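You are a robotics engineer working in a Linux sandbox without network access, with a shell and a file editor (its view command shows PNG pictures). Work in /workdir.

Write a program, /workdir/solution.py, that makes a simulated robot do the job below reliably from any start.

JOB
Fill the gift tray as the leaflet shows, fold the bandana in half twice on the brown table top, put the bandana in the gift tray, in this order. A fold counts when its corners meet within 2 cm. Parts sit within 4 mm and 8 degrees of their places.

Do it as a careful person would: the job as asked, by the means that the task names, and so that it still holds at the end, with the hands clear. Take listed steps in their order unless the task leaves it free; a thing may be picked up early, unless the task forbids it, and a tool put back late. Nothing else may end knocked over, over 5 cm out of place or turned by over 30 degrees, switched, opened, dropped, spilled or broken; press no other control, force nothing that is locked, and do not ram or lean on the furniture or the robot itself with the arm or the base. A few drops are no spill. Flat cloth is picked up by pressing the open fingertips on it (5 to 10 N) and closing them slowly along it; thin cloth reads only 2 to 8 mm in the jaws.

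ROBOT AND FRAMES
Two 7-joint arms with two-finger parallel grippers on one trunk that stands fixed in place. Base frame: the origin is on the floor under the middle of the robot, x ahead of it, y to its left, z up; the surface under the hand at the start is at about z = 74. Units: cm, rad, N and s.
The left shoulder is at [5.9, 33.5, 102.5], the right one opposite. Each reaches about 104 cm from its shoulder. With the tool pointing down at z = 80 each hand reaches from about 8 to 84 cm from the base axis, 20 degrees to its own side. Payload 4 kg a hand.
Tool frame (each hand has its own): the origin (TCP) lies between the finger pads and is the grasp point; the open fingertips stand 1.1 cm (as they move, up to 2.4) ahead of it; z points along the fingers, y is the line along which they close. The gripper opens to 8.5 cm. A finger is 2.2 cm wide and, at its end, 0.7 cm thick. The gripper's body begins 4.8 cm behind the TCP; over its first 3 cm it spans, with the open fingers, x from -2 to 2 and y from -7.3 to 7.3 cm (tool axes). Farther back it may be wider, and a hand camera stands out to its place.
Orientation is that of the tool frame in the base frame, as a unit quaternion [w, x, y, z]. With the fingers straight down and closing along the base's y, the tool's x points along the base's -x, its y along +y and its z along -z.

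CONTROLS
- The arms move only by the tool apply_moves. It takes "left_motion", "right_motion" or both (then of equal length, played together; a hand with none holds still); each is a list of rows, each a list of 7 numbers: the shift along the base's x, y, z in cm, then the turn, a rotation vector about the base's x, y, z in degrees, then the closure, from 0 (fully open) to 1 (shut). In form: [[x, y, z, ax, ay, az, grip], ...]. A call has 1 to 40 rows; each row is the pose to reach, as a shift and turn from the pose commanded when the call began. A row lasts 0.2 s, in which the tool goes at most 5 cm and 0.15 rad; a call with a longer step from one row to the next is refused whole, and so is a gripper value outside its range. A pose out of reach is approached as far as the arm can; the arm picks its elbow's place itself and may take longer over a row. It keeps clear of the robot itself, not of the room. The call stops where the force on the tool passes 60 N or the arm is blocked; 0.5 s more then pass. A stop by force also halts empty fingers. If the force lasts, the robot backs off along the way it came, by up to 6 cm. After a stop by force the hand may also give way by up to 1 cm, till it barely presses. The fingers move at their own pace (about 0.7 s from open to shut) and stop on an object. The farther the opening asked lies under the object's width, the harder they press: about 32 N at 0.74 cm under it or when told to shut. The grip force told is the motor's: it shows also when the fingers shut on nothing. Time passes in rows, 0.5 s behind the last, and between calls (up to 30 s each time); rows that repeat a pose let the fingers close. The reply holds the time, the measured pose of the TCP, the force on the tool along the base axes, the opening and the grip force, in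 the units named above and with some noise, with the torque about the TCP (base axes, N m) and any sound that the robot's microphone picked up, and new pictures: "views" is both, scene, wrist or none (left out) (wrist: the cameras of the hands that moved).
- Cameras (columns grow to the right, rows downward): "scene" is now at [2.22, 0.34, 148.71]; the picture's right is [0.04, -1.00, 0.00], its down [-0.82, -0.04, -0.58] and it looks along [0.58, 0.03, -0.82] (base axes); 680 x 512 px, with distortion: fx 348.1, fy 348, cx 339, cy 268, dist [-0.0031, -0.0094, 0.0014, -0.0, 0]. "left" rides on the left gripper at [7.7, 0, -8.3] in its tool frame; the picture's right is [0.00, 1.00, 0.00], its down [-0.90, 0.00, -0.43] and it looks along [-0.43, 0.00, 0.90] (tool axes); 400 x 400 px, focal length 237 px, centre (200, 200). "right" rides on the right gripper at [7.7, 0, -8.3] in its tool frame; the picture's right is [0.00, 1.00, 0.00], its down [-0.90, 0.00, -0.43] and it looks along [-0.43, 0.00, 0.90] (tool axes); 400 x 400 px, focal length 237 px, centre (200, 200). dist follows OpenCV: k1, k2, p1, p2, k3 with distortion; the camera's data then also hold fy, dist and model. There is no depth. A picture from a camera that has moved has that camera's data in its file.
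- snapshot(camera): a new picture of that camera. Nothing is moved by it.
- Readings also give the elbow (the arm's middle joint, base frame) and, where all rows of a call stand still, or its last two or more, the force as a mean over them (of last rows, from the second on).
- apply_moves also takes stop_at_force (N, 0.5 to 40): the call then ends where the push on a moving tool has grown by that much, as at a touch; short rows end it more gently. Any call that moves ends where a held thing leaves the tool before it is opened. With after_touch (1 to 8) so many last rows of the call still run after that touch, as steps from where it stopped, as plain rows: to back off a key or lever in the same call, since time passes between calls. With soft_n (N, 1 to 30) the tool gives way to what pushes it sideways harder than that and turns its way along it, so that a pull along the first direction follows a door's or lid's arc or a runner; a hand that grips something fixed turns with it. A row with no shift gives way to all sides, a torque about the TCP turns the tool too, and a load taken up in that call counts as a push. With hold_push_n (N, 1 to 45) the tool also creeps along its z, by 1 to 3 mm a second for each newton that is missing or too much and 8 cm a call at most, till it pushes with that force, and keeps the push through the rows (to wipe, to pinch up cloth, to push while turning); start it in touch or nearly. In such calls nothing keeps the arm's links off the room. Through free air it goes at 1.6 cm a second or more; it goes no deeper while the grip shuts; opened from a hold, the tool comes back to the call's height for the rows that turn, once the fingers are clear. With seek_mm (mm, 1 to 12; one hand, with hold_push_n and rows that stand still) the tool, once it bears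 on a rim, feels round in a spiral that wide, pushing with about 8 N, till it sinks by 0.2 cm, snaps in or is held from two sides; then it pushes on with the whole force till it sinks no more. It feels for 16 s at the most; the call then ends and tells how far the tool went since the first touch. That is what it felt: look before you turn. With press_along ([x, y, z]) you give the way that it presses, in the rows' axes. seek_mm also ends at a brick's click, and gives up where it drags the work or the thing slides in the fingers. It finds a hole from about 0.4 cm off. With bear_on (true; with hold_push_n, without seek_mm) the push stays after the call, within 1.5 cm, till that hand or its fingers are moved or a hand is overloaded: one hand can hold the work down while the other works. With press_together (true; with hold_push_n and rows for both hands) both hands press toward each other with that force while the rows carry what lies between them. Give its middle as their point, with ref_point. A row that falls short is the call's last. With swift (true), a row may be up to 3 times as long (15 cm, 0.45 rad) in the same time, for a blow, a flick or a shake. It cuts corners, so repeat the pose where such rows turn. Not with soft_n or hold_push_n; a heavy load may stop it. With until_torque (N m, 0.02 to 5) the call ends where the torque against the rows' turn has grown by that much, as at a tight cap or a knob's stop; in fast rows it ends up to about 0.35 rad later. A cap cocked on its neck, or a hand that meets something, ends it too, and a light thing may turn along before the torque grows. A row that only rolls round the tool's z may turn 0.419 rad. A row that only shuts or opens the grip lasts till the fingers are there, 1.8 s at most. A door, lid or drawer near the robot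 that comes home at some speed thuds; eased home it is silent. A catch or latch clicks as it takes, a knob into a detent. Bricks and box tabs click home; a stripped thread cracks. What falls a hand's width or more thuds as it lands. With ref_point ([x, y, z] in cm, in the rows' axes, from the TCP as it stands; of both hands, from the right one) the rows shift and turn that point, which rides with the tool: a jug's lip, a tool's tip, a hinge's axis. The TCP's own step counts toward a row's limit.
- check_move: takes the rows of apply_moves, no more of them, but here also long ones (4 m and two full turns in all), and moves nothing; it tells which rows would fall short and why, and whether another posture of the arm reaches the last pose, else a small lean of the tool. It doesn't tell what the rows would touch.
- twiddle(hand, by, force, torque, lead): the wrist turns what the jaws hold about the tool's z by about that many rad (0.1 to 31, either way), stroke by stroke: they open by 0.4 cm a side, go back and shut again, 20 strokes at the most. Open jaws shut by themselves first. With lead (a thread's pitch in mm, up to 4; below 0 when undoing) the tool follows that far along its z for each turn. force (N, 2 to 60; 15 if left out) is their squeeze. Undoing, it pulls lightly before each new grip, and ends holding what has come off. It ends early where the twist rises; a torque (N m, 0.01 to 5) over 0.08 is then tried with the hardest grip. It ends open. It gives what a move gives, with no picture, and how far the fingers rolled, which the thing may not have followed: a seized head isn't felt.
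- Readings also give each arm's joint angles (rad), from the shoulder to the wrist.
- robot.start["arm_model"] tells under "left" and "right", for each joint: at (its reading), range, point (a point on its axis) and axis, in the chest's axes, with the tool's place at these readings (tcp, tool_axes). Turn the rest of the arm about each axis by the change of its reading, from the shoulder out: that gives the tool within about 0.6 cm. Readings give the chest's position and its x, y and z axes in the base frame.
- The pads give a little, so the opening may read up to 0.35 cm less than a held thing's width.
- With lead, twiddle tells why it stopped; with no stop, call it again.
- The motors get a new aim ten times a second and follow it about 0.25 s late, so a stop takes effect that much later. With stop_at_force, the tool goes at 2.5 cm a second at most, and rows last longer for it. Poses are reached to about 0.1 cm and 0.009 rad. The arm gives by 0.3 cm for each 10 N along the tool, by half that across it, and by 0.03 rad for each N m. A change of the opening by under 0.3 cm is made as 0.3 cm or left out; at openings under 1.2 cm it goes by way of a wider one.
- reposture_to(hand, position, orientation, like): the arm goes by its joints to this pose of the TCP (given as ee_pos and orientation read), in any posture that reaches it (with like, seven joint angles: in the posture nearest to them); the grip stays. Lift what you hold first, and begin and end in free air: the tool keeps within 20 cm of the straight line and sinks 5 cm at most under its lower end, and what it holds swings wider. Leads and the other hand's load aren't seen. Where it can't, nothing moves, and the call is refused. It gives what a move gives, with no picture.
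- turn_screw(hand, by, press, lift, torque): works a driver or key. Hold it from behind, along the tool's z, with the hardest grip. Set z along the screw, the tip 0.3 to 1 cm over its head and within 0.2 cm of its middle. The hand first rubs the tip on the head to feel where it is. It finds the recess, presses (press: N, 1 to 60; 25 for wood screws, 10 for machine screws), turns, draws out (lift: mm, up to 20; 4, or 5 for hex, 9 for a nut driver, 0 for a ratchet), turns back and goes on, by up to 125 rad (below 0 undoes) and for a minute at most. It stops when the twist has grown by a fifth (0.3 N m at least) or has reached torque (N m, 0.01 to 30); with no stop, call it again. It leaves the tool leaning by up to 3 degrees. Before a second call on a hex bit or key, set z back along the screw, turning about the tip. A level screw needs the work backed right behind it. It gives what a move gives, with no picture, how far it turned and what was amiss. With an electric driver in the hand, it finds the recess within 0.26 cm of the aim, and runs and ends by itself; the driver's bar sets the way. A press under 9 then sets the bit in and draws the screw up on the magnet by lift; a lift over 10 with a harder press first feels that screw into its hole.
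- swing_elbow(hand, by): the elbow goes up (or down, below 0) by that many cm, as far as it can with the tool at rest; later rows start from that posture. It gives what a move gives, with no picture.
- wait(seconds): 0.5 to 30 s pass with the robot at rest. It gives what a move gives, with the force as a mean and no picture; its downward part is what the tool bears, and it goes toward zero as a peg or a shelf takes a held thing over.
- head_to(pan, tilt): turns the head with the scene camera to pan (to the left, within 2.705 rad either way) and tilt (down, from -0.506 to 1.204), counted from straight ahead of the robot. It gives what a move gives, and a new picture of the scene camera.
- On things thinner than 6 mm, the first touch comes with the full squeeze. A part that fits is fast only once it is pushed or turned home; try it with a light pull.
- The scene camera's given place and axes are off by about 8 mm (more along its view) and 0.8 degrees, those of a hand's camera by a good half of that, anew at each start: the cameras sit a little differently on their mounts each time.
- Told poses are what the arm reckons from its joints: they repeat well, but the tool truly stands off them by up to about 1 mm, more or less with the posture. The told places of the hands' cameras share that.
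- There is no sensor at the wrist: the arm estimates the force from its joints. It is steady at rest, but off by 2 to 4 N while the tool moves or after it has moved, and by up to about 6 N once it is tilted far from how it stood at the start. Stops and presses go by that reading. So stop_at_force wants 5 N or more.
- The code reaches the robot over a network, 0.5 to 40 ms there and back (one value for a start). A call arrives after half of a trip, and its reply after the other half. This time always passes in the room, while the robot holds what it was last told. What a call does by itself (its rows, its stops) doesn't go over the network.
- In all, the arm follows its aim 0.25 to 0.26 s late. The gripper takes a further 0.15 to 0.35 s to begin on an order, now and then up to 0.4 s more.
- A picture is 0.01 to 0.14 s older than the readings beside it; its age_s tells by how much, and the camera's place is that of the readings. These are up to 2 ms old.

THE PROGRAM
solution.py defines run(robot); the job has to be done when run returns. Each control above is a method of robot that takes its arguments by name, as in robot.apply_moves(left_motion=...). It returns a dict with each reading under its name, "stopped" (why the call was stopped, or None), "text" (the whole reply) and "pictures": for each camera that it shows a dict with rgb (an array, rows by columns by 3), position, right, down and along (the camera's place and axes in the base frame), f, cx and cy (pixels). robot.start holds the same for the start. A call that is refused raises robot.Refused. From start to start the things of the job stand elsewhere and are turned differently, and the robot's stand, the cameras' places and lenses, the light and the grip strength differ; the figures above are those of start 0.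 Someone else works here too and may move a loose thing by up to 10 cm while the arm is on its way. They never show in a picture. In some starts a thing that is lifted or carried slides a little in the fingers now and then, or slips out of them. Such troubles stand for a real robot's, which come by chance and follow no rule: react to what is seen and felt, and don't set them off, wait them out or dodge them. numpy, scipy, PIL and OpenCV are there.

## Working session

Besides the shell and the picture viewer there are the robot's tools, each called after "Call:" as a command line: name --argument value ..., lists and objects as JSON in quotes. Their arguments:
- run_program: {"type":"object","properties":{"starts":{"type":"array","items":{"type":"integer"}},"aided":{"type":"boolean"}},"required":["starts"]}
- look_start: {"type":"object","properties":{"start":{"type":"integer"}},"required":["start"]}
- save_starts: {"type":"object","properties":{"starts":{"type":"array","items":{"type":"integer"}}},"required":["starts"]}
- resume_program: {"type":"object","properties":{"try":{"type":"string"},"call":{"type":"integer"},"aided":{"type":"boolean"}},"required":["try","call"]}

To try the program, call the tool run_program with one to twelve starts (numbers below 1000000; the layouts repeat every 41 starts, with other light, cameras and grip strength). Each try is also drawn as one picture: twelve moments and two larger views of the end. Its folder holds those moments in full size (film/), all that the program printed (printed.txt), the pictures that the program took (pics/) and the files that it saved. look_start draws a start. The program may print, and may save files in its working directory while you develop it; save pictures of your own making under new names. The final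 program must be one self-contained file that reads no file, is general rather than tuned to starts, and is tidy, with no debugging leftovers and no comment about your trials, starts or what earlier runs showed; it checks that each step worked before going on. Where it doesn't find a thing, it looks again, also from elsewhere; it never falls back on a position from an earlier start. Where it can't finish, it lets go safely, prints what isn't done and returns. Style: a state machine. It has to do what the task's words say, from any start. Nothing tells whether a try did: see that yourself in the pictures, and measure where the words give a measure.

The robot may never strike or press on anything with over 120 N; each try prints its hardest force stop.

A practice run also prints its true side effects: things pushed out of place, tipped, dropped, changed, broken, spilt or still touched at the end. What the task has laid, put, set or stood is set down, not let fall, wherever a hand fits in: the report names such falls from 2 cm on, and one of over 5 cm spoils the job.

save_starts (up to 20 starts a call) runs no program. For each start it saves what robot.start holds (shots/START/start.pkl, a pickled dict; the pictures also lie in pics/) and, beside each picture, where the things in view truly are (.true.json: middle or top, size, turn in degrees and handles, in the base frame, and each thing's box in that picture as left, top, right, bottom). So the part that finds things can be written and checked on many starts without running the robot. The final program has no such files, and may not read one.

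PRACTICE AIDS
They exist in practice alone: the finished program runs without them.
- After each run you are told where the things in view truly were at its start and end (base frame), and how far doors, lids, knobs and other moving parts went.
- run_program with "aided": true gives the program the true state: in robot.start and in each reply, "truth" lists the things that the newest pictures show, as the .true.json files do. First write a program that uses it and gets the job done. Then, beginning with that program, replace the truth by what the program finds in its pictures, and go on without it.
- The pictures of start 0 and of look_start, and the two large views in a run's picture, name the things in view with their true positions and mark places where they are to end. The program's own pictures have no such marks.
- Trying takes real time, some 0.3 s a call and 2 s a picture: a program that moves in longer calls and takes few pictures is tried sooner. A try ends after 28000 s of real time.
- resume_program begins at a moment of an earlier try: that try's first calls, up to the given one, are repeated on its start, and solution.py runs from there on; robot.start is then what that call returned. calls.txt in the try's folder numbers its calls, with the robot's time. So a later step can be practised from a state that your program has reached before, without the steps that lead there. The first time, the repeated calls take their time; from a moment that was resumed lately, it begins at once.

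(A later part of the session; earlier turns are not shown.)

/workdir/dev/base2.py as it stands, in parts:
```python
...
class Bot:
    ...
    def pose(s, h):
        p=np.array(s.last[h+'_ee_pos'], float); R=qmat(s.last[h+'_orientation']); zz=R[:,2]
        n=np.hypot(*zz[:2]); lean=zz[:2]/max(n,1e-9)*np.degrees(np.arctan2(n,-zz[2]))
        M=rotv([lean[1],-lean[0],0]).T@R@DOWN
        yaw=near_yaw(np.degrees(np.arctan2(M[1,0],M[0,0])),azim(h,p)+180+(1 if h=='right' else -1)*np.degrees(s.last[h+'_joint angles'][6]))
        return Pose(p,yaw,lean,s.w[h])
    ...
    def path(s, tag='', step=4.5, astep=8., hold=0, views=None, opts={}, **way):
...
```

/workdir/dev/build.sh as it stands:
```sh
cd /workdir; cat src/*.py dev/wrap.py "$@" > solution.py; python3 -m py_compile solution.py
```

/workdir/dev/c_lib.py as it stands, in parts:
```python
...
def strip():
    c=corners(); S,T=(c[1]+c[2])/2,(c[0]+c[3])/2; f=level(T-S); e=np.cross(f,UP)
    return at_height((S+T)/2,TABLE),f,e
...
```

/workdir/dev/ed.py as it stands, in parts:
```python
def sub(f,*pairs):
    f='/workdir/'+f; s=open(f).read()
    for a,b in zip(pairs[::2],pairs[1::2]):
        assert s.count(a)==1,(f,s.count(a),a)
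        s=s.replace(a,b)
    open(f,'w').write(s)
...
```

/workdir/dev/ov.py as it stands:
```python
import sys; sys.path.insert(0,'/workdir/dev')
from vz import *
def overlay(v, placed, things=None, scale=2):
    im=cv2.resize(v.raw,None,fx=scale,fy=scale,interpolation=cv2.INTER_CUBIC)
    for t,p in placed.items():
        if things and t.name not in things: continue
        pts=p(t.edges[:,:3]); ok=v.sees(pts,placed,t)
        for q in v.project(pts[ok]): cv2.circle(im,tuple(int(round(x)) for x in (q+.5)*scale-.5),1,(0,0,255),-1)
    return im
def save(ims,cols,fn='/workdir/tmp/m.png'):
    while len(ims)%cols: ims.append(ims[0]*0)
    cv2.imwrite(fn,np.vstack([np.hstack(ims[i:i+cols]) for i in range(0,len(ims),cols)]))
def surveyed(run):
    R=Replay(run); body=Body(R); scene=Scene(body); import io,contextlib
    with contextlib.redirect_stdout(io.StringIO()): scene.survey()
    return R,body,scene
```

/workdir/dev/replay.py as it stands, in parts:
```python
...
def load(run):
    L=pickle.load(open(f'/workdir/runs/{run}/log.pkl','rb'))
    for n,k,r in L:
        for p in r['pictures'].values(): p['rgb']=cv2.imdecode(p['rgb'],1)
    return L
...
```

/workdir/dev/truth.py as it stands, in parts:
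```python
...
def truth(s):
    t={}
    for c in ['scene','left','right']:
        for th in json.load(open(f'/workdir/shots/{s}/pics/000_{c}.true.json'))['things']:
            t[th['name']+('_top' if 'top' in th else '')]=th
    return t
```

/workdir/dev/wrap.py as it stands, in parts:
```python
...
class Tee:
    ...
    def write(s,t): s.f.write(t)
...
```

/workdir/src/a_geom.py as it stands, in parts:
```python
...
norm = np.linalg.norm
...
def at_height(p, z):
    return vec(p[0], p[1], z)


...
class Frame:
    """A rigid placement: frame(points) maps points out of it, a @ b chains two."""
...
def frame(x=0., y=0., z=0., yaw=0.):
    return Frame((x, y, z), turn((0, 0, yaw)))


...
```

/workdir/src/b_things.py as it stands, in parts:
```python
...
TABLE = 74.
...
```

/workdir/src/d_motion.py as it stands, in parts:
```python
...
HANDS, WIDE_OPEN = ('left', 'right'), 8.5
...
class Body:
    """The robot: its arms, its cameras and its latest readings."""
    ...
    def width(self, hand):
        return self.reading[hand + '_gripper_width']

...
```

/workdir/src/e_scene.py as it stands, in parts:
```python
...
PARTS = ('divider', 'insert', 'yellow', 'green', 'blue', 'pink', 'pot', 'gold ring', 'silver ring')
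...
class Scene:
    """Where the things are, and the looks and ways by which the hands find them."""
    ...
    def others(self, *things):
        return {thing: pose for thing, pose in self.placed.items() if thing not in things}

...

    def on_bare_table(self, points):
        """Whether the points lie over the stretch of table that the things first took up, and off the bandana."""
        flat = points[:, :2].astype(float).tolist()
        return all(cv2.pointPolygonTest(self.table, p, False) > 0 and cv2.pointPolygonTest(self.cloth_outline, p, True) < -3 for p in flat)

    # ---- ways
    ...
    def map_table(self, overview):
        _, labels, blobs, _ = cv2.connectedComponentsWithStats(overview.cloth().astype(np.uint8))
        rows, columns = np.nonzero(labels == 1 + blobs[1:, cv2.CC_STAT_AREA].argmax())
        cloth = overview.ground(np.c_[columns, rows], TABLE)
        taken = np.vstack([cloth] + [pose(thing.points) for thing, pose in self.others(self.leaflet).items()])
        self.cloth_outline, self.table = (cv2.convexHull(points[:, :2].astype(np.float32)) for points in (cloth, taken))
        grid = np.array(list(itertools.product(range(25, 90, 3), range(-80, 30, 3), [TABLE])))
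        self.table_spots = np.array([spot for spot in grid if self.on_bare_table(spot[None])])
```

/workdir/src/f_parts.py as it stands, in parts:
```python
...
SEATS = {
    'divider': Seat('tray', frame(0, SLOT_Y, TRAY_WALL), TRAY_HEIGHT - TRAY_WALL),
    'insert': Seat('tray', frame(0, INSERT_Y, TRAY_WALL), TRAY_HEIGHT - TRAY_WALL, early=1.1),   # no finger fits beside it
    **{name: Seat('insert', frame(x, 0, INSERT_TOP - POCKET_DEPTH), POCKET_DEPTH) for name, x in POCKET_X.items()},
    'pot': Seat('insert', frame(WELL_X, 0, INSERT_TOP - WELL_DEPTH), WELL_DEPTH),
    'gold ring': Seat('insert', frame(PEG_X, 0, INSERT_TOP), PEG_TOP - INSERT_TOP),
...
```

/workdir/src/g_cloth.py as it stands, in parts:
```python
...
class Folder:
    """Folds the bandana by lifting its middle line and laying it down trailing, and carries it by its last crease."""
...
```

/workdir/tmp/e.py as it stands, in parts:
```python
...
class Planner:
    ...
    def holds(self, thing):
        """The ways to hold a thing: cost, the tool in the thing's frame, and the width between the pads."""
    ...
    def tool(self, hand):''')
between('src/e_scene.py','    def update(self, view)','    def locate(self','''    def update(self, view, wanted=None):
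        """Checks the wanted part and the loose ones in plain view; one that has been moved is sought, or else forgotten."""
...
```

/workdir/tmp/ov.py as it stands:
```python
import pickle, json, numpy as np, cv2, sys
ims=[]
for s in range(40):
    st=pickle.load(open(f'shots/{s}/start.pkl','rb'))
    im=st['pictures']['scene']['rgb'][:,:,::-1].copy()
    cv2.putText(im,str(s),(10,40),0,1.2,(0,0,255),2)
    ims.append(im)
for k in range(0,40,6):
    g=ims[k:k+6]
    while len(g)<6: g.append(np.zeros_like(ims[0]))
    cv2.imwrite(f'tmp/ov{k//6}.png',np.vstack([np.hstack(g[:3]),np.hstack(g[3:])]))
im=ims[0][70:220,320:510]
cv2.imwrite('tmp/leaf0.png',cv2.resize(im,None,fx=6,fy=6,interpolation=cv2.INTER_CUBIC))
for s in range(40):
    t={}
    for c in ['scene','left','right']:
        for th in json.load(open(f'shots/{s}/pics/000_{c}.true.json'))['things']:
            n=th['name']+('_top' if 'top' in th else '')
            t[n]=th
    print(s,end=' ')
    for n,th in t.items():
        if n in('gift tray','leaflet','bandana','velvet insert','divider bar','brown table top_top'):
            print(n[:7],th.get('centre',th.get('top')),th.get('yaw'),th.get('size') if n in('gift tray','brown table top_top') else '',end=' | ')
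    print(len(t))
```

```bash
cd /workdir; cat dev/c_lib.py; cat dev/state.py; cat dev/replay.py; cat dev/snaps.py; ls runs | tail -5; ls runs/017_start3 | head -20
```

```text
import os,json,fcntl
def job():
    with open('/workdir/tmp/queue.txt','r+') as f:
        fcntl.flock(f,fcntl.LOCK_EX); L=f.read().strip().split('\n'); f.seek(0); f.truncate(); f.write('\n'.join(L[1:]))
    print('! job',L[0]); return L[0]
def setup(robot):
    if 'arm_model' not in robot.start: robot.start={**robot.start,'arm_model':pickle.load(open('/workdir/shots/0/start.pkl','rb'))['arm_model']}
    global body,scene,RB
    RB=robot; body=Body(robot); scene=Scene(body)
    for h in HANDS: body.asked[h]=0 if body.holds(h) else min(8.5,body.width(h))
def corners(): return np.array(RB.truth['bandana']['own_corners'])
def report(tag,cam='right'):
    body.view(cam); c=corners(); d=norm(c[:,None]-c[None],axis=2)
    print('!',tag,'max %.1f'%d.max(),'pairs %.1f %.1f'%(d[0,3],d[1,2]),' '.join(str(list(np.round(x-c.mean(0),1))).replace('np.float64','').replace('(','').replace(')','').replace(' ','') for x in c),'top',RB.truth['bandana']['top_z'],'w',body.width('left'),body.width('right'))
def travel(goals,cruise=CRUISE):
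    st={h:body.stance(h) for h in goals}
    r=body.go({h:[st[h].but(z=max(st[h].p[2],cruise)),g.but(z=max(g.p[2],cruise)),g] for h,g in goals.items()})
    if r: raise Trouble(r)
def pinch(goals,push=8,n=8,shift=None):
    travel({h:g.but(by=2*UP) for h,g in goals.items()},85)
    body.go({h:[g.but(by=.6*UP)] for h,g in goals.items()})
    now={h:body.stance(h) for h in goals}
    rows={h:[s]*3+[s.but(opening=s.opening*(1-t),by=(0,0,0) if shift is None else shift*t) for t in np.linspace(0,1,n+1)[1:]] for h,s in now.items()}
    body.send({h:r+r[-1:]*2 for h,r in rows.items()},dict(hold_push_n=push))
def state(s):
    st=pickle.load(open(f'/workdir/tmp/state_{s}.pkl','rb'))
    for n,(m,c,b) in st['cams'].items(): k=body.cameras[n]; k.mount,k.calibrated,k.brown=m,c,b
    scene.placed[scene.leaflet]=Frame(*st['leaflet']); t=st['truth']['gift tray']; scene.placed[scene.tray]=frame(*t['centre'][:2],TABLE,t['yaw']); scene.table=st['table']
    for n in PARTS: h=scene.things[SEATS[n].host]; scene.placed[scene.things[n]]=scene.placed[h]@SEATS[n].pose; scene.hosts[scene.things[n]]=h
    if 'bandana' not in RB.truth: RB.truth['bandana']=st['truth']['bandana']
def must(r):
    if r: raise Trouble(r)
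def lift(hands,H,step=2,lean=(0,0),by=(0,0,0)):
    must(body.go({h:[Stance.by_tips(at_height(body.stance(h).p+by,TABLE+H),body.stance(h).yaw,lean,0)] for h in hands},step=step))
def drape(ends,yaws,d,hang,tilt=(10,25),brush=8,floor=TABLE,zend=.9,more=0,lean=vec(0,0,0),step=1.5,extra=.5):
    rest=hang-2-zend; way=[(rest+extra+brush,hang+1,0),(rest+extra,hang-2,0),(0,zend,1),(-more,zend,1)]
    def at(h,k): b,z,t=way[k]; return Stance.by_tips(at_height(ends[h]-d*(more+b),floor+z),yaws[h],(lean[h] if isinstance(lean,dict) else lean)-d*(tilt[0]+t*(tilt[1]-tilt[0])),0)
    must(body.go({h:[at(h,0)] for h in ends},step=2,rest=3))
    must(body.go({h:[at(h,k) for k in range(1,4)] for h in ends},step=step))
def release(hands,d,w=3):
    body.go({h:[body.stance(h).but(opening=w)] for h in hands})
    st={h:body.stance(h) for h in hands}
    body.go({h:[s.but(by=-4*s.tool.R[:,2]),Stance(at_height(s.p-d*8,92),s.yaw)] for h,s in st.items()})
def yaw_y(d,ref): return nearest_turn(heading(d)-90,ref,180)
def fold1(to,w0=4,inb=5,yaw=0,**kw):
    c=corners(); Lm,Rm=(c[0]+c[3])/2,(c[1]+c[2])/2; e=level(Lm-Rm); f=np.cross(e,UP)
    Y=dict(left=yaw_y(f,270),right=yaw_y(f,90)); P=dict(left=Lm-e*inb,right=Rm+e*inb); half=norm(P['left']-P['right'])/2
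    pinch({h:Stance.by_tips(at_height(P[h],TABLE),Y[h],(0,0),w0) for h in P})
    lift(P,17,lean=vec(15,0)); f=towards(yaw); e=towards(yaw+90)
    drape(dict(left=vec(*to,0)+e*half,right=vec(*to,0)-e*half),dict(left=270+yaw,right=90+yaw),-f,15.2,**kw); release(P,-f); report('fold1')
    body.move('left',Stance((40,55,98),body.stance('left').yaw))
def strip():
    c=corners(); S,T=(c[1]+c[2])/2,(c[0]+c[3])/2; f=level(T-S); e=np.cross(f,UP)
    return at_height((S+T)/2,TABLE),f,e
def fold2(w0=5,inb=8,push=8,n=8,sign=1,**kw):
    m,f,e=strip(); p=m-e*inb; Y=dict(right=yaw_y(f,180))
    pinch(dict(right=Stance.by_tips(p,Y['right'],(0,0),w0)),push,n); report('pinch')
    lift(Y,17); report('hang')
    drape(dict(right=p-f*sign*16),Y,-f*sign,17.2-w0/2,**kw); report('laid')
    release(Y,-f*sign); report('fold2')
def fold2b(w0=6,a=2.5,b=13,push=8,n=8,sign=1,sp=10,**kw):
    m,f,e=strip(); Y=dict(left=yaw_y(f,180),right=yaw_y(f,360)); P=dict(left=m-e*a,right=m-e*b); LN=dict(left=-e*sp,right=e*sp)
    body.move('right',Stance(at_height(P['right']-f*12-e*3,92),Y['right']))
    pinch({h:Stance.by_tips(P[h]+UP*1.1*np.sin(np.radians(sp)),Y[h],LN[h],w0) for h in P},push,n); report('pinch')
    must(body.go({h:[body.stance(h).but(z=TABLE+2.4+16)] for h in P},step=2)); report('hang')
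    drape({h:P[h]-f*sign*16 for h in P},Y,-f*sign,17.2-w0/2,lean=LN,**kw); report('laid')
    must(body.go({h:[body.stance(h).but(opening=3)] for h in P}))
    must(body.go({h:[body.stance(h).but(by=-6*body.tool(h).R[:,2]),body.stance(h).but(by=-14*body.tool(h).R[:,2])] for h in P})); report('fold2')
    body.move('left',Stance((45,45,98),body.stance('left').yaw))
def edge(end,roll=3,w0=3.5,out=.4,follow=1,a=1.5,push=8,n=6,H=4):
    c=corners(); m,f,e=strip(); f=f*end; pair=c[[1,2]] if end>0 else c[[0,3]]
    p=pair[np.argmin(pair@f)]; p=at_height(p+e*((pair@e).min()-p@e-a)+f*(w0/2-out),TABLE+.2)
    Y=yaw_y(f,180); s=Stance.by_tips(p,Y,f*roll,w0)
    pinch(dict(right=s),push,n,shift=f*follow*w0/2); body.view('right'); w=body.width('right')
    t=body.stance('right'); body.move('right',t.but(by=H*UP+f*1.5),step=1.5,rest=1); body.view('right')
    c=corners(); pair=c[[1,2]] if end>0 else c[[0,3]]; tp=body.tool('right')((0,0,tip_reach(0)))
    print('!',(roll,w0,out,follow),w,body.width('right'),*[np.round([(x-tp)@e,(x-tp)@f,x[2]-tp[2]],1) for x in pair])
    body.move('right',t.but(by=.8*UP-f*w0*(1+follow)/2),step=1.5); body.grip('right',3); body.move('right',body.stance('right').but(by=6*UP)); body.view('right')
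def fold2c(w0=3.5,out=.4,roll=3,a=1.5,b=13,sp=(0,20),H=10,tilt=20,zend=1.0,follow=-1,wipe=3,over=0):
    c=corners(); m,f,e=strip(); f=-f; pair=c[[0,3]]; p=pair[np.argmin(pair@f)]; p=at_height(p+e*((pair@e).min()-p@e)+f*(w0/2-out),TABLE+.2)
    Y=dict(left=yaw_y(f,180),right=yaw_y(f,360)); P=dict(left=p-e*a,right=p-e*b); LN=dict(left=e*sp[0],right=e*sp[1])
    body.move('right',Stance(at_height(P['right']+f*16-e*3,92),Y['right']))
    pinch({h:Stance.by_tips(P[h]+UP*1.1*np.sin(np.radians(norm(LN[h]))),Y[h],LN[h]+f*roll,w0) for h in P},8,6,shift=f*follow*w0/2); report('pinch')
    c=corners(); T=c[[1,2]].mean(0); S={h:body.tool(h)((0,0,tip_reach(0))) for h in P}; D=f*((T-S['left'])@f-(w0-out)+over)+e*((T-S['left'])@e-a)
    def arc(h,t): return Stance.by_tips(S[h]+D*(1-np.cos(np.pi*t))/2+UP*(H*np.sin(np.pi*t)+zend*t),Y[h],LN[h]-f*tilt*t,0)
    must(body.go({h:[arc(h,t) for t in np.linspace(.05,.5,10)] for h in P},step=2)); report('top')
    must(body.go({h:[arc(h,t) for t in np.linspace(.55,1,10)] for h in P},step=2)); report('laid')
    must(body.go({h:[body.stance(h).but(opening=2.5)] for h in P})); report('open')
    must(body.go({h:[body.stance(h).but(by=f*wipe+UP*.5),body.stance(h).but(by=f*wipe+5*UP),body.stance(h).but(by=-f*3+10*UP)] for h in P},step=1)); report('fold2')
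    body.move('left',Stance((45,45,98),body.stance('left').yaw))
    body.move('right',Stance(at_height(corners().mean(0)+(-2,4,0),90),body.stance('right').yaw)); body.view('right')
def sideview(p,d,dist=10,lean=45):
    s=Stance(p,0,d*lean); s=Stance(p,nearest_turn(heading(-d),body.stance('right').yaw),d*lean); travel(dict(right=s.but(by=-s.tool.R[:,2]*dist)),85); return body.view('right')
def iron():
    m,f,e=strip(); end=m-f*16.5-e*15.3
    sideview(end,f,7)
    for k in range(4):
        s=Stance.by_tips(end+f*(1+2*k)+UP*.2,90,(0,0),0)
        body.move('right',s.but(by=3*UP)); body.go(dict(right=[s.but(by=-.6*UP)]),step=1,rest=3); print('!',body.reading['right_force']); body.move('right',s.but(by=3*UP))
    sideview(end,f,7); RB.wait(seconds=3); body.view('right')
def exp(robot):
    setup(robot); exec(job(),globals())
def fold2d(w0=5,a=4,inb=.9,p0=40,p1=-35,H=11,zend=1.2,over=0,h='left',side=0,ref=270):
    """one hand, closing across the strip"""
    c=corners(); m,f,e=strip(); f=-f; pair=c[[0,3]]; p=pair[np.argmax(pair@f)]; p=at_height(p+e*((pair@e).min()-p@e-a)+f*inb,TABLE+.2+1.1*np.sin(np.radians(abs(p0))))
    Y=yaw_y(e,ref); s=Stance.by_tips(p,Y,f*p0,w0)
    body.move('right',Stance((35,-55,95),150))
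    travel({h:s.but(by=2*UP)},85); body.move(h,s.but(by=.6*UP)); s=body.stance(h)
    rows=[s]*3+[s.but(opening=w0*(1-t)) for t in np.linspace(0,1,8)[1:]]
    body.send({h:rows+rows[-1:]*2},dict(hold_push_n=8,press_along=[0,0,-1])); report('pinch',h)
    c=corners(); T=c[[1,2]].mean(0); S=body.tool(h)((0,0,tip_reach(0))); D=f*((T-S)@f-2*inb+over)+e*((T-S)@e-a+side)
    def arc(t): return Stance.by_tips(S+D*(1-np.cos(np.pi*t))/2+UP*(H*np.sin(np.pi*t)+zend*t),Y,f*(p0+(p1-p0)*min(1,1.6*t)),0)
    must(body.go({h:[arc(t) for t in np.linspace(.05,.5,10)]},step=2)); report('top',h); body.view('scene')
    must(body.go({h:[arc(t) for t in np.linspace(.55,1,10)]},step=2)); report('laid',h); body.view('scene')
    body.grip(h,w0); report('open',h); s=body.stance(h)
    body.move(h,s.but(by=-5*s.tool.R[:,2]),step=1); 
    body.move(h,Stance(at_height(corners().mean(0)+(-6,4,0),90),Y)); report('fold2',h); body.view('scene')
def pinch1(h,s,shift=vec(0,0,0),push=8,n=7):
    travel({h:s.but(by=2*UP)},85); body.move(h,s.but(by=.6*UP)); s=body.stance(h)
    rows=[s]*3+[s.but(opening=s.opening*(1-t),by=shift*t) for t in np.linspace(0,1,n+1)[1:]]
    body.send({h:rows+rows[-1:]*2},dict(hold_push_n=push))
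def tips(h): return body.tool(h)((0,0,tip_reach(0)))
def fold2e(w0=4,a=.9,wc=4,b=12.5,fol=1,ln=28,sign=-1,end=12,hang=16,**kw):
    m,f,e=strip(); Y=dict(left=yaw_y(e,270),right=yaw_y(e,90)); c=corners(); m=m+e*((c@e).min()-m@e)
    body.move('left',Stance((45,45,98),Y['left']))
    pinch1('right',Stance.by_tips(m-e*(b+wc/2)+UP*.1,Y['right'],(0,0),wc),e*wc/2); report('crease')
    body.move('right',Stance.by_tips(tips('right')+UP*.5,Y['right'],e*ln,0))
    pinch1('left',Stance.by_tips(m-e*(a+w0/2)+UP*.2,Y['left'],(0,0),w0),-e*fol*w0/2); report('pinch','left')
    P={h:at_height(tips(h),TABLE) for h in HANDS}; LN=dict(left=e*0,right=e*ln)
    must(body.go({h:[body.stance(h).but(by=17*UP)] for h in P},step=2)); report('hang','left'); body.view('scene')
    d=-f*sign
    drape({h:P[h]+d*end for h in P},Y,d,hang,lean=LN,**kw); report('laid','left')
    must(body.go({h:[body.stance(h).but(opening=3.5)] for h in P})); report('open','left')
    must(body.go({h:[body.stance(h).but(by=-6*body.tool(h).R[:,2]),body.stance(h).but(by=-14*body.tool(h).R[:,2])] for h in P})); report('fold2','left'); body.view('scene')
def fold2f(w0=6,a=2,b=13,push=14,n=8,sign=-1,ln=(0,25),end=12,H=17.5,delta=0,wo=3,**kw):
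    global ORDER
    ORDER=[3,0,1,2] if sign<0 else [2,1,0,3]
    m,f,e=strip(); d=-f*sign; c=corners(); m=m+e*((c@e).min()-m@e)-d*delta; Y=dict(left=yaw_y(f,180),right=yaw_y(f,360)); P=dict(left=m-e*a,right=m-e*b); LN=dict(left=e*ln[0],right=e*ln[1])
    print('! start',fm(np.abs((c[ORDER]-m)@d)),'e',fm((c[ORDER]-m)@e))
    body.move('right',Stance(at_height(P['right']-f*12-e*3,92),Y['right']))
    pinch({h:Stance.by_tips(P[h]+UP*(.2+1.1*np.sin(np.radians(norm(LN[h])))),Y[h],LN[h],w0) for h in P},push,n); body.view('right'); c=corners()
    P={h:at_height(tips(h),TABLE) for h in HANDS}
    print('! pinch',fm(np.abs((c[ORDER]-P['left'])@d)),'e',fm((c[ORDER]-m)@e),'w',body.width('left'),body.width('right'))
    must(body.go({h:[body.stance(h).but(by=H*UP)] for h in P},step=2,rest=3)); rel('hang',d)
    drape({h:P[h]+d*end for h in P},Y,d,17.2-w0/2,lean=LN,**kw); rel('laid',d,'left')
    must(body.go({h:[body.stance(h).but(opening=wo,by=UP*wo/2*abs(body.tool(h).R[2,1]))] for h in P}))
    must(body.go({h:[body.stance(h).but(by=-4*body.tool(h).R[:,2]),body.stance(h).but(by=-2*body.tool(h).R[:,2]+6*UP)] for h in P}))
    body.move('left',Stance((45,45,98),body.stance('left').yaw))
    body.move('right',Stance(at_height(P['right']+d*(end-8)+e*5,90),body.stance('right').yaw)); rel('fold2',d)
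def outline(v,z=TABLE+.3):
    _,lab,st,_=cv2.connectedComponentsWithStats(v.cloth().astype(np.uint8)); r,c=np.nonzero(lab==1+st[1:,4].argmax()); return v.ground(np.c_[c,r],z)
ORDER=[3,0,1,2]
def fm(v): return ' '.join('%.1f'%x for x in v)
def rel(tag,d,cam='right'):
    body.view(cam); c=corners()[ORDER]; q=c-c.mean(0); e=np.cross(d,UP)
    print('!',tag,'%.1f'%norm(c[:,None]-c[None],axis=2).max(),'al',fm(q@d),'sd',fm(q@e),*(['z',fm(q[:,2])] if np.ptp(q[:,2])>.7 else []),'top',RB.truth['bandana']['top_z'],'w',*[body.width(h) for h in HANDS if body.width(h)<2])
def stow(d=vec(0,1,0),w0=5,inn=3.3,side=0,push=8,H=16,into=293,tilt=(10,20),length=16):
    body.move('right',Stance(at_height(corners().mean(0)+d*8-np.cross(d,UP)*8,96),yaw_y(d,180))); rel('before',d)
    o=outline(body.view('right')); e=np.cross(d,UP); back=np.percentile(o@d,99); mid=(np.percentile(o@e,2)+np.percentile(o@e,98))/2
    print('! extent',np.round([back-np.percentile(o@d,.5),np.percentile(o@e,99.5)-np.percentile(o@e,.5)],1))
    Y=yaw_y(d,180); p=at_height(d*(back-inn+w0/2)+e*(mid+side),TABLE+.4)
    pinch1('right',Stance.by_tips(p,Y,(0,0),w0),-d*w0/2,push); rel('pinch',d)
    L=length-inn; t=tips('right')
    must(body.go(dict(right=[Stance.by_tips(at_height(t-d*L*(1-np.cos(a)),TABLE+.5+(L+1.5)*np.sin(a)),Y,(0,0),0) for a in np.radians([15,30,45,60,75,90])]),step=2,rest=2)); rel('hang',d); body.view('scene')
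    bed=scene.placed[scene.tray]((0,BED_Y,0)); D=towards(into); Y2=nearest_turn(Y+into-heading(d),180)
    def at(s,z,t): return Stance.by_tips(at_height(bed+D*s,TABLE+z),Y2,-D*t,0)
    must(body.go(dict(right=[body.stance('right').but(z=TABLE+L+8),at(-14,L+6,0),at(-14,L+1,tilt[0])]),step=2.5,rest=3)); rel('over',D)
    must(body.go(dict(right=[at(-6,L,tilt[0]),at(-2,L-3.5,tilt[0]),at(8.3-inn+1,1.5,tilt[1])]),step=1.5)); rel('laid',D)
    body.grip('right',3); s=body.stance('right'); body.move('right',s.but(by=-4*s.tool.R[:,2]),Stance(at_height(bed,92),Y2)); rel('stowed',D)
def fold2g(w0=5,a=7.7,push=14,n=8,sign=1,end=10,H=17.5,delta=0,wo=2,tilt=(15,50),zend=1,hang=None,**kw):
    global ORDER
    ORDER=[3,0,1,2] if sign<0 else [2,1,0,3]; h='right'
    m,f,e=strip(); d=-f*sign; c=corners(); m=m+e*((c@e).min()-m@e)-d*delta; Y={h:yaw_y(f,180)}
    pinch({h:Stance.by_tips(m-e*a+UP*.2,Y[h],(0,0),w0)},push,n); body.view(h); c=corners(); P=at_height(tips(h),TABLE)
    print('! pinch',fm(np.abs((c[ORDER]-P)@d)),'e',fm((c[ORDER]-m)@e),'w',body.width(h))
    must(body.go({h:[body.stance(h).but(by=H*UP)]},step=2,rest=3)); rel('hang',d)
    drape({h:P+d*end},Y,d,hang or 18.2-w0/2,tilt=tilt,zend=zend,**kw); body.view(h)
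    must(body.go({h:[body.stance(h).but(opening=wo,by=UP*wo/2*abs(body.tool(h).R[2,1]))]}))
    body.move(h,body.stance(h).but(by=-4*body.tool(h).R[:,2]),Stance(at_height(P+d*(end-8),90),Y[h])); rel('fold2',d)
def relay(inn=3,out=1.2,t0=None,push=10,tilt=(10,10),zend=1,d=vec(0,-1,0),at=vec(50,-3,0),wo=2.5,sym=0,n=7,zin=.4):
    global ORDER
    ORDER=[2,1,0,3]; h='right'; e=np.cross(d,UP); Y=yaw_y(d,180); w0=inn+out
    body.move(h,Stance(at_height(at+(0,0,0),88),Y)); v=body.view(h); o=outline(v,TABLE+1.2); mid=(np.percentile(o@e,2)+np.percentile(o@e,98))/2
    back=np.percentile((o@d)[np.abs(o@e-mid)<2],99.5); c=corners()[ORDER]; q0=c-c.mean(0); L=back-c.mean(0)@d-inn
    pin=at_height(d*(back-inn)+e*mid,TABLE+zin)
    def st(w):
        t=t0 if t0 is not None else np.degrees(np.arcsin(min(.35/(w+.35),.35)))
        s=Stance.by_tips(pin,Y,-d*t,w); y=s.tool.R[:,1]*np.sign(s.tool.R[:,1]@d)
        return s.but(by=y*(w+sym*(w0-w))/2)
    travel({h:st(w0).but(by=3*UP)},85); body.move(h,st(w0).but(by=.6*UP))
    rows=[st(w0)]*3+[st(w0*(1-t)) for t in np.linspace(0,1,n+1)[1:]]; dz=body.stance(h).p[2]-rows[0].p[2]
    body.send({h:[r.but(by=dz*UP) for r in rows+rows[-1:]*2]},dict(hold_push_n=push)); body.view(h); w1=body.width(h); t=tips(h); ln=body.stance(h).lean
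    must(body.go({h:[Stance.by_tips(at_height(t-d*L*(1-np.cos(a)),TABLE+.5+(L+1.5)*np.sin(a)),Y,ln,0) for a in np.radians([15,30,45,60,75,90])]},step=2,rest=2)); body.view(h); w2=body.width(h); z=corners()[ORDER][:,2]
    drape({h:at-d*(inn-1)},{h:Y},d,L+1,tilt=tilt,zend=zend,brush=6)
    must(body.go({h:[body.stance(h).but(opening=wo,by=UP*wo/2*abs(body.tool(h).R[2,1]))]}))
    body.move(h,body.stance(h).but(by=-4*body.tool(h).R[:,2]),Stance(at_height(at-d*7,90),Y)); body.view(h); c=corners()[ORDER]; q=c-c.mean(0)
    print('! L %.1f w'%(L+inn),w1,w2,'z',fm(z-z.mean()),'max %.1f'%norm(c[:,None]-c[None],axis=2).max(),'al',fm(q@d),'sd',fm(q@e),'top',RB.truth['bandana']['top_z'])
import sys; sys.path.insert(0,'/workdir/dev')
from ov import *
for run in sys.argv[1:]:
    R,body,scene=surveyed(run); T={}
    for n,k,r in R.L:
        for t in r.get('truth',[]):
            if 'top' not in t: T[t['name']]=t
    st=dict(cams={n:(c.mount,c.calibrated,c.brown) for n,c in body.cameras.items()},leaflet=(scene.placed[scene.leaflet].p,scene.placed[scene.leaflet].R),truth=T,table=scene.table,cloth=scene.cloth_outline)
    pickle.dump(st,open('/workdir/tmp/state_%s.pkl'%run.split('start')[1],'wb')); print(run,T['gift tray'],T['bandana']['own_corners'])
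import sys,os,pickle,cv2,numpy as np
class Done(Exception): pass
def load(run):
    L=pickle.load(open(f'/workdir/runs/{run}/log.pkl','rb'))
    for n,k,r in L:
        for p in r['pictures'].values(): p['rgb']=cv2.imdecode(p['rgb'],1)
    return L
class Replay:
    class Refused(Exception): pass
    def __init__(s,run): s.L=load(run); s.start=s.L[0][2]; s.i=0
    def __getattr__(s,name):
        def call(**kw):
            s.i+=1
            while s.i<len(s.L) and s.L[s.i][0]!=name and name=='snapshot': s.i+=1
            if s.i>=len(s.L): raise Done()
            if s.L[s.i][0]!=name: s.i-=1
            return s.L[s.i][2]
        return call
if __name__=='__main__':
    os.makedirs('/workdir/tmp/rp',exist_ok=True); os.chdir('/workdir/tmp/rp')
    G={}; exec(compile(open('/workdir/solution.py').read(),'/workdir/solution.py','exec'),G)
    for r in sys.argv[1:]:
        G['run'](Replay(r)); print('==',r); print(''.join(l for l in open('calls.log') if not l[0].isdigit()))
import sys,os; sys.path.insert(0,'/workdir/dev')
from replay import *
run=sys.argv[1]; L=load(run); cols=int(sys.argv[2]); sc=float(sys.argv[3]); ims=[]
a,b=(int(x) for x in sys.argv[4].split(':')) if len(sys.argv)>4 else (0,9999)
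for i,(n,k,r) in enumerate(L):
    if n=='snapshot' and a<=i<b:
        for p in r['pictures'].values():
            im=cv2.resize(p['rgb'][:,:,::-1],(int(400*sc),int(400*sc)),interpolation=cv2.INTER_AREA if sc<1 else cv2.INTER_CUBIC); cv2.putText(im,str(i),(5,15),0,.5,(255,255,255),1); ims.append(im)
while len(ims)%cols: ims.append(ims[0]*0)
cv2.imwrite('/workdir/tmp/m.png',np.vstack([np.hstack(ims[i:i+cols]) for i in range(0,len(ims),cols)]))
040_start3
041_start3
042_start3
043_start3
044_start3
calls.log
calls.txt
film
film.png
log.pkl
pics
printed.txt
solution.py
```

```bash
cd /workdir; cat dev/ed.py; python3 - <<'E'
import sys; sys.path.insert(0,'dev')
from ed import *
sub('src/e_scene.py','''    def on_bare_table(self, points):
        """Whether the points lie over the stretch of table that the things first took up, and off the bandana."""
        flat = points[:, :2].astype(float).tolist()
        return all(cv2.pointPolygonTest(self.table, p, False) > 0 and cv2.pointPolygonTest(self.cloth_outline, p, True) < -3 for p in flat)
''','''    def on_table(self, points):
        """Whether the points lie over the stretch of table that the things first took up."""
        return all(cv2.pointPolygonTest(self.table, p, False) > 0 for p in points[:, :2].astype(float).tolist())

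    def on_bare_table(self, points):
        return self.on_table(points) and all(cv2.pointPolygonTest(self.cloth_outline, p, True) < -3 for p in points[:, :2].astype(float).tolist())
''','''        taken = np.vstack([cloth] + [pose(thing.points) for thing, pose in self.others(self.leaflet).items()])
''','''        self.cloth_middle, far = cloth.mean(0), self.placed[self.leaflet].p[0]
        taken = np.vstack([cloth, (far, *self.cloth_middle[1:]), self.placed[self.leaflet].p]
                          + [pose(thing.points) for thing, pose in self.others(self.leaflet).items()])
''')
E
cat > dev/e_cloth.py <<'E'
import os,json,fcntl
def job():
    with open('/workdir/tmp/queue.txt','r+') as f:
        fcntl.flock(f,fcntl.LOCK_EX); L=f.read().strip().split('\n'); f.seek(0); f.truncate(); f.write('\n'.join(L[1:]))
    print('! job',L[0]); return L[0]
def setup(robot):
    if 'arm_model' not in robot.start: robot.start={**robot.start,'arm_model':pickle.load(open('/workdir/shots/0/start.pkl','rb'))['arm_model']}
    global body,scene,RB
    RB=robot; body=Body(robot); scene=Scene(body)
    for h in HANDS: body.asked[h]=0 if body.holds(h) else min(8.5,body.width(h))
def state(s):
    global F
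    st=pickle.load(open(f'/workdir/tmp/state_{s}.pkl','rb'))
    for n,(m,c,b) in st['cams'].items(): k=body.cameras[n]; k.mount,k.calibrated,k.brown=m,c,b
    scene.placed[scene.leaflet]=Frame(*st['leaflet']); t=st['truth']['gift tray']; scene.placed[scene.tray]=frame(*t['centre'][:2],TABLE,t['yaw'])
    scene.cloth_middle=at_height(np.mean(st['truth']['bandana']['own_corners'],0),TABLE); lp=scene.placed[scene.leaflet].p
    scene.table=cv2.convexHull(np.vstack([st['table'][:,0],lp[:2],(lp[0],scene.cloth_middle[1])]).astype(np.float32))
    for n in PARTS: h=scene.things[SEATS[n].host]; scene.placed[scene.things[n]]=scene.placed[h]@SEATS[n].pose; scene.hosts[scene.things[n]]=h
    if 'bandana' not in RB.truth: RB.truth['bandana']=st['truth']['bandana']
    F=Folder(body,scene)
def rep(step,layers):
    for k in range(4):
        if step(k): break
        print('! again')
    probe(step.__name__)
def cloth(a=0,b=3):
    for step,layers in ((F.first_fold,2),(F.second_fold,4),(F.stow,4))[a:b]: rep(step,layers)
def exp(robot):
    setup(robot); exec(job(),globals())
E
cat >> dev/wrap.py <<'E'
P=dict(w1=4,d1=0,t1=30,w2=6,d2=0,a2=0,p2=18,t2=50,in3=5.5,p3=10,t3=8)
def fm(v): return ' '.join('%.1f'%x for x in v)
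def probe(tag,crease=None):
    """truth of the bandana's corners: along the heading from them to the cloth's middle"""
    if 'truth' not in LOG.start and 'bandana' not in LOG.truth: return
    LOG.snapshot(camera='scene' if tag=='hang' else 'right'); t=LOG.truth['bandana']; c=np.array(t['own_corners']); d=norm(c[:,None]-c[None],axis=2)
    order=np.argsort(c[:,2]); w=[LOG.log[-1][2][h+'_gripper_width'] for h in HANDS]
    if d.max()>20:
        pairs=sorted([(d[i,j],i,j) for i in range(4) for j in range(i)])[:2]
        print('!',tag,'pairs',*['%.1f(%s)'%(x,fm(c[i]-c[j])) for x,i,j in pairs],'top',t['top_z'],*[x for x in w if x<2])
    else: print('!',tag,'%.1f'%d.max(),'x',fm(c[:,0]-c[:,0].mean()),'y',fm(c[:,1]-c[:,1].mean()),'z',fm(c[:,2]-c[:,2].mean()),'top',t['top_z'],*[x for x in w if x<2])
E
sh dev/build.sh dev/e_cloth.py; echo 'state(3); cloth()' > tmp/queue.txt; python3 -c "
import pickle; st=pickle.load(open('tmp/state_3.pkl','rb')); print(st['truth']['bandana'], st['truth']['gift tray'])"
```

```text
def sub(f,*pairs):
    f='/workdir/'+f; s=open(f).read()
    for a,b in zip(pairs[::2],pairs[1::2]):
        assert s.count(a)==1,(f,s.count(a),a)
        s=s.replace(a,b)
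    open(f,'w').write(s)
def between(f,a,b,new):
    f='/workdir/'+f; s=open(f).read(); assert s.count(a)==1,(s.count(a),a); i=s.index(a); j=s.index(b,i+1) if b else len(s)
    open(f,'w').write(s[:i]+new+s[j:])
{'name': 'bandana', 'centre': [53.4, 17.0, 74.2], 'corners': [[33.7, 28.6, 74.2], [41.2, -2.3, 74.1], [73.1, 4.5, 74.3], [65.8, 36.7, 74.1]], 'top_z': 76.0, 'own_corners': [[33.7, 28.6, 74.2], [41.2, -2.3, 74.1], [73.1, 4.5, 74.3], [65.8, 36.7, 74.1]], 'lies_open': 0.94} {'name': 'gift tray', 'centre': [53.5, -55.5, 75.5], 'size': [21.8, 28.4, 3.0], 'yaw': 113.0, 'tilt': 0, 'foot_top_z': [74.0, 77.0]}
```

Call:
resume_program --try "017_start3" --call 199 --aided true

```text
start 3: the program ran to its end; ended at 387 s after 17 calls; force stops 0; side effects: bandana is still touched; picture: runs/045_start3/film.png
truly, at the start (base frame, cm): gift tray middle [53.8, -55.0, 75.5], turned 113.0 degrees; divider bar middle [66.0, -17.8, 75.8], turned -89.0 degrees; velvet insert middle [73.2, -14.7, 77.3], turned 86.0 degrees; yellow miniature middle [43.3, -34.6, 76.5], turned -137.0 degrees; green miniature middle [50.1, -20.1, 76.5], turned -103.0 degrees; blue miniature middle [50.8, -27.3, 76.5], turned -113.0 degrees; pink miniature middle [54.1, -16.8, 76.5], turned 137.0 degrees; hand cream pot middle [56.7, -23.3, 75.6], turned 67.0 degrees; gold scarf ring middle [56.0, -31.5, 74.7], turned -102.0 degrees; silver scarf ring middle [60.9, -17.7, 74.7], turned 17.0 degrees; bandana middle [53.4, 17.0, 74.2], its own corners [[33.7, 28.6, 74.2], [41.2, -2.3, 74.1], [73.1, 4.5, 74.3], [65.8, 36.7, 74.1]], 94% lying open; brown table top top [70.5, -13.0, 74.0], turned -90.0 degrees; gift tray top [57.3, -53.5, 74.4], turned 113.0 degrees
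truly, at the end (base frame, cm): gift tray middle [53.5, -55.5, 75.5], turned 113.0 degrees; bandana middle [72.3, 4.3, 82.8], its own corners [[71.4, 20.7, 75.1], [71.6, -11.9, 74.9], [74.0, -12.5, 75.4], [72.1, 20.4, 75.2]], 10% lying open; brown table top top [70.5, -13.0, 74.0], turned -90.0 degrees; leaflet middle [91.6, -37.5, 87.3], turned -82.0 degrees
KeyError: 'left_gripper_width'
! job state(3); cloth()
```

```bash
cd /workdir; sed -i "s/w=\[LOG.log\[-1\]\[2\]\[h+'_gripper_width'\] for h in HANDS\]/w=[[r for _,_,r in LOG.log if 'left_gripper_width' in r][-1][h+'_gripper_width'] for h in HANDS]/" dev/wrap.py; sh dev/build.sh dev/e_cloth.py; echo 'state(3); cloth()' > tmp/queue.txt; cat runs/045_start3/calls.log | cut -c1-220
```

```text
! job state(3); cloth()
1 apply t341.2 r5  r[20] [ 49.76  13.03 104.48] F[-1.3, 1.1, 0.1] w3.69 g0.1 q[-0.2  1.4 -1.9] 
2 snaps t0.0 r6 camera=right 
  outline False 1025 [32.7  28.23 41.26 -3.69 73.88  5.06 65.32 36.98]
3 apply t342.5 r8  r[3] [ 49.05  12.09 109.48] F[-1.0, 0.4, -0.6] w3.69 g0.1 q[-0.2  1.5 -1.9] 
4 snaps t0.0 r8 camera=right 
  outline False 1035 [32.84 28.32 41.5  -4.3  73.93  4.31 65.27 36.93]
5 apply t344.5 r10  r[7] [ 48.73  11.37 112.44] F[-0.7, 0.0, -0.6] w3.69 g0.0 q[-0.3  1.6 -1.1] 
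6 snaps t0.0 r11 camera=right 
  outline False 1029 [32.77 27.99 41.39 -4.22 74.1   4.54 65.47 36.75]
7 apply t348.4 r15  r[16] [ 48.72  11.35 112.4 ] F[-0.8, 0.2, -0.3] w3.69 g0.2 q[-0.7  1.7  0.8] 
8 snaps t0.0 r15 camera=right 
  outline True 1036 [34.4  27.72 41.56 -1.21 73.29  4.15 65.89 36.74]
  crease 2.7 {'left': (np.float64(-10.806623470011825), 0, 1), 'right': (np.float64(10.806623470011825), 0, -1)} [ 53.78  16.85  74.1  193.32   0.  ] [ 71.8   4.   90.3 180.   15. ] [ 51.   4.  75. 180.  30.]
9 apply t352.7 r19  l[13] [51.36 27.34 81.46] F[0.1, -0.8, -0.5] w3.95 g0.1 q[ 0.6  0.8 -1.4] 
10 apply t357.2 r23  r[20] [55.31  7.01 92.06] F[-2.0, -0.1, 0.6] w4.0 g0.1 q[-0.1  1.3 -1.7] 
11 apply t358.9 r25  r[5] [56.27  6.37 81.37] F[-0.4, 0.3, 0.6] w4.0 g0.1 q[-0.   1.2 -2. ] 
12 snaps t0.0 r25 camera=right 
  unmoved 2731 0.8735211983624172 0.08238926
13 apply t360.2 r27  l[3] [51.32 27.37 76.89] F[-0.3, 1.9, 0.8] w3.95 g0.1 q[ 0.6  0.7 -1.4] r[3] [56.28  6.31 76.94] F[-1.4, 0.3, 1.7] w4.0 g0.0 q[-0.   1.1 -2. ] 
14 apply t380.7 r79 hold_push_n=8 l[13] [51.31 27.35 76.49] F[-2.6, 0.7, 9.7] w0.21 g37.7 q[ 0.6  0.7 -1.4] r[13] [56.36  6.49 76.54] F[-1.1, 0.1, 8.1] w0.21 g38.4 q[-0.  1. -2.] 
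  pinch [0.21, 0.21]
15 apply t382.1 r86  l[4] [51.12 27.37 79.69] F[-0.8, 0.7, -1.0] w0.21 g38.1 q[ 0.6  0.7 -1.4] r[4] [55.98  6.16 79.46] F[-1.1, 1.0, 0.9] w0.21 g37.7 q[-0.  1. -2.] 
  low [0.21, 0.21]
16 apply t387.1 r110  l[22] [71.17 14.84 92.6 ] F[-1.2, 1.1, 0.7] w0.21 g37.7 q[ 0.6  1.1 -1.6] r[22] [71.25 -6.78 92.59] F[-0.8, 1.1, -0.1] w0.21 g37.4 q[ 0.1  1.1 -2. ] 
17 snaps t0.0 r111 camera=scene 
Traceback (most recent call last):
  File "solution.py", line 1686, in run
    try: (globals().get('exp') or _run)(LOG)
         ~~~~~~~~~~~~~~~~~~~~~~~~~~~~~~^^^^^
  File "solution.py", line 1730, in exp
    setup(robot); exec(job(),globals())
                  ~~~~^^^^^^^^^^^^^^^^^
  File "<string>", line 1, in <module>
  File "solution.py", line 1728, in cloth
    for step,layers in ((F.first_fold,2),(F.second_fold,4),(F.stow,4))[a:b]: rep(step,layers)
                                                                             ~~~^^^^^^^^^^^^^
  File "solution.py", line 1724, in rep
    if step(k): break
       ~~~~^^^
  File "solution.py", line 1598, in first_fold
    laid = crease is not None and self.fold(crease, outline, 8, (.12, .12))
                                  ~~~~~~~~~^^^^^^^^^^^^^^^^^^^^^^^^^^^^^^^^
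  File "solution.py", line 1560, in fold
    laid = self.pinch(crease, [crease.take] * 9, push, least[0]) and self.lift_and_lay(crease, least[1])
                                                                     ~~~~~~~~~~~~~~~~~^^^^^^^^^^^^^^^^^^
  File "solution.py", line 1552, in lift_and_lay
    probe('hang', crease)  #D
    ~~~~~^^^^^^^^^^^^^^^^
  File "solution.py", line 1697, in probe
    order=np.argsort(c[:,2]); w=[LOG.log[-1][2][h+'_gripper_width'] for h in HANDS]
                                 ~~~~~~~~~~~~~~^^^^^^^^^^^^^^^^^^^^
KeyError: 'left_gripper_width'
```

Call:
resume_program --try "017_start3" --call 199 --aided true

```text
start 3: the program ran to its end; ended at 429 s after 41 calls; force stops 0; side effects: none; picture: runs/046_start3/film.png
truly, at the start (base frame, cm): gift tray middle [53.8, -55.0, 75.5], turned 113.0 degrees; divider bar middle [66.0, -17.8, 75.8], turned -89.0 degrees; velvet insert middle [73.2, -14.7, 77.3], turned 86.0 degrees; yellow miniature middle [43.3, -34.6, 76.5], turned -137.0 degrees; green miniature middle [50.1, -20.1, 76.5], turned -103.0 degrees; blue miniature middle [50.8, -27.3, 76.5], turned -113.0 degrees; pink miniature middle [54.1, -16.8, 76.5], turned 137.0 degrees; hand cream pot middle [56.7, -23.3, 75.6], turned 67.0 degrees; gold scarf ring middle [56.0, -31.5, 74.7], turned -102.0 degrees; silver scarf ring middle [60.9, -17.7, 74.7], turned 17.0 degrees; bandana middle [53.4, 17.0, 74.2], its own corners [[33.7, 28.6, 74.2], [41.2, -2.3, 74.1], [73.1, 4.5, 74.3], [65.8, 36.7, 74.1]], 94% lying open; brown table top top [70.5, -13.0, 74.0], turned -90.0 degrees; gift tray top [57.3, -53.5, 74.4], turned 113.0 degrees
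truly, at the end (base frame, cm): gift tray middle [53.5, -55.5, 75.5], turned 113.0 degrees; divider bar middle [47.3, -58.1, 76.2], turned -67.0 degrees; velvet insert middle [43.5, -59.6, 77.7], turned 113.0 degrees; yellow miniature middle [46.6, -67.2, 79.1], turned 113.0 degrees; green miniature middle [45.4, -64.3, 79.1], turned 112.0 degrees; blue miniature middle [44.3, -61.5, 79.1], turned 113.0 degrees; bandana middle [58.1, 4.3, 74.7], its own corners [[69.4, 8.9, 74.1], [69.3, 4.9, 74.2], [69.1, 4.9, 74.1], [69.4, 5.2, 74.5]], 27% lying open; brown table top top [70.5, -13.0, 74.0], turned -90.0 degrees
<run_path>.Trouble: there is no way into the tray
! job state(3); cloth()
! hang pairs 1.4(1.4 -0.1 0.2) 1.9(1.7 -0.7 0.4) top 91.7 0.21 0.21
! first_fold pairs 0.7(0.1 -0.6 0.3) 0.7(0.6 -0.4 0.2) top 75.9
! hang 3.7 x -0.3 0.1 -0.6 0.9 y 1.8 -1.2 -0.8 0.2 z -1.7 0.5 0.3 0.8 top 93.5 0.39
! second_fold 4.0 x 0.1 0.0 -0.2 0.1 y 2.9 -1.1 -1.1 -0.8 z -0.1 -0.0 -0.1 0.3 top 77.1
```

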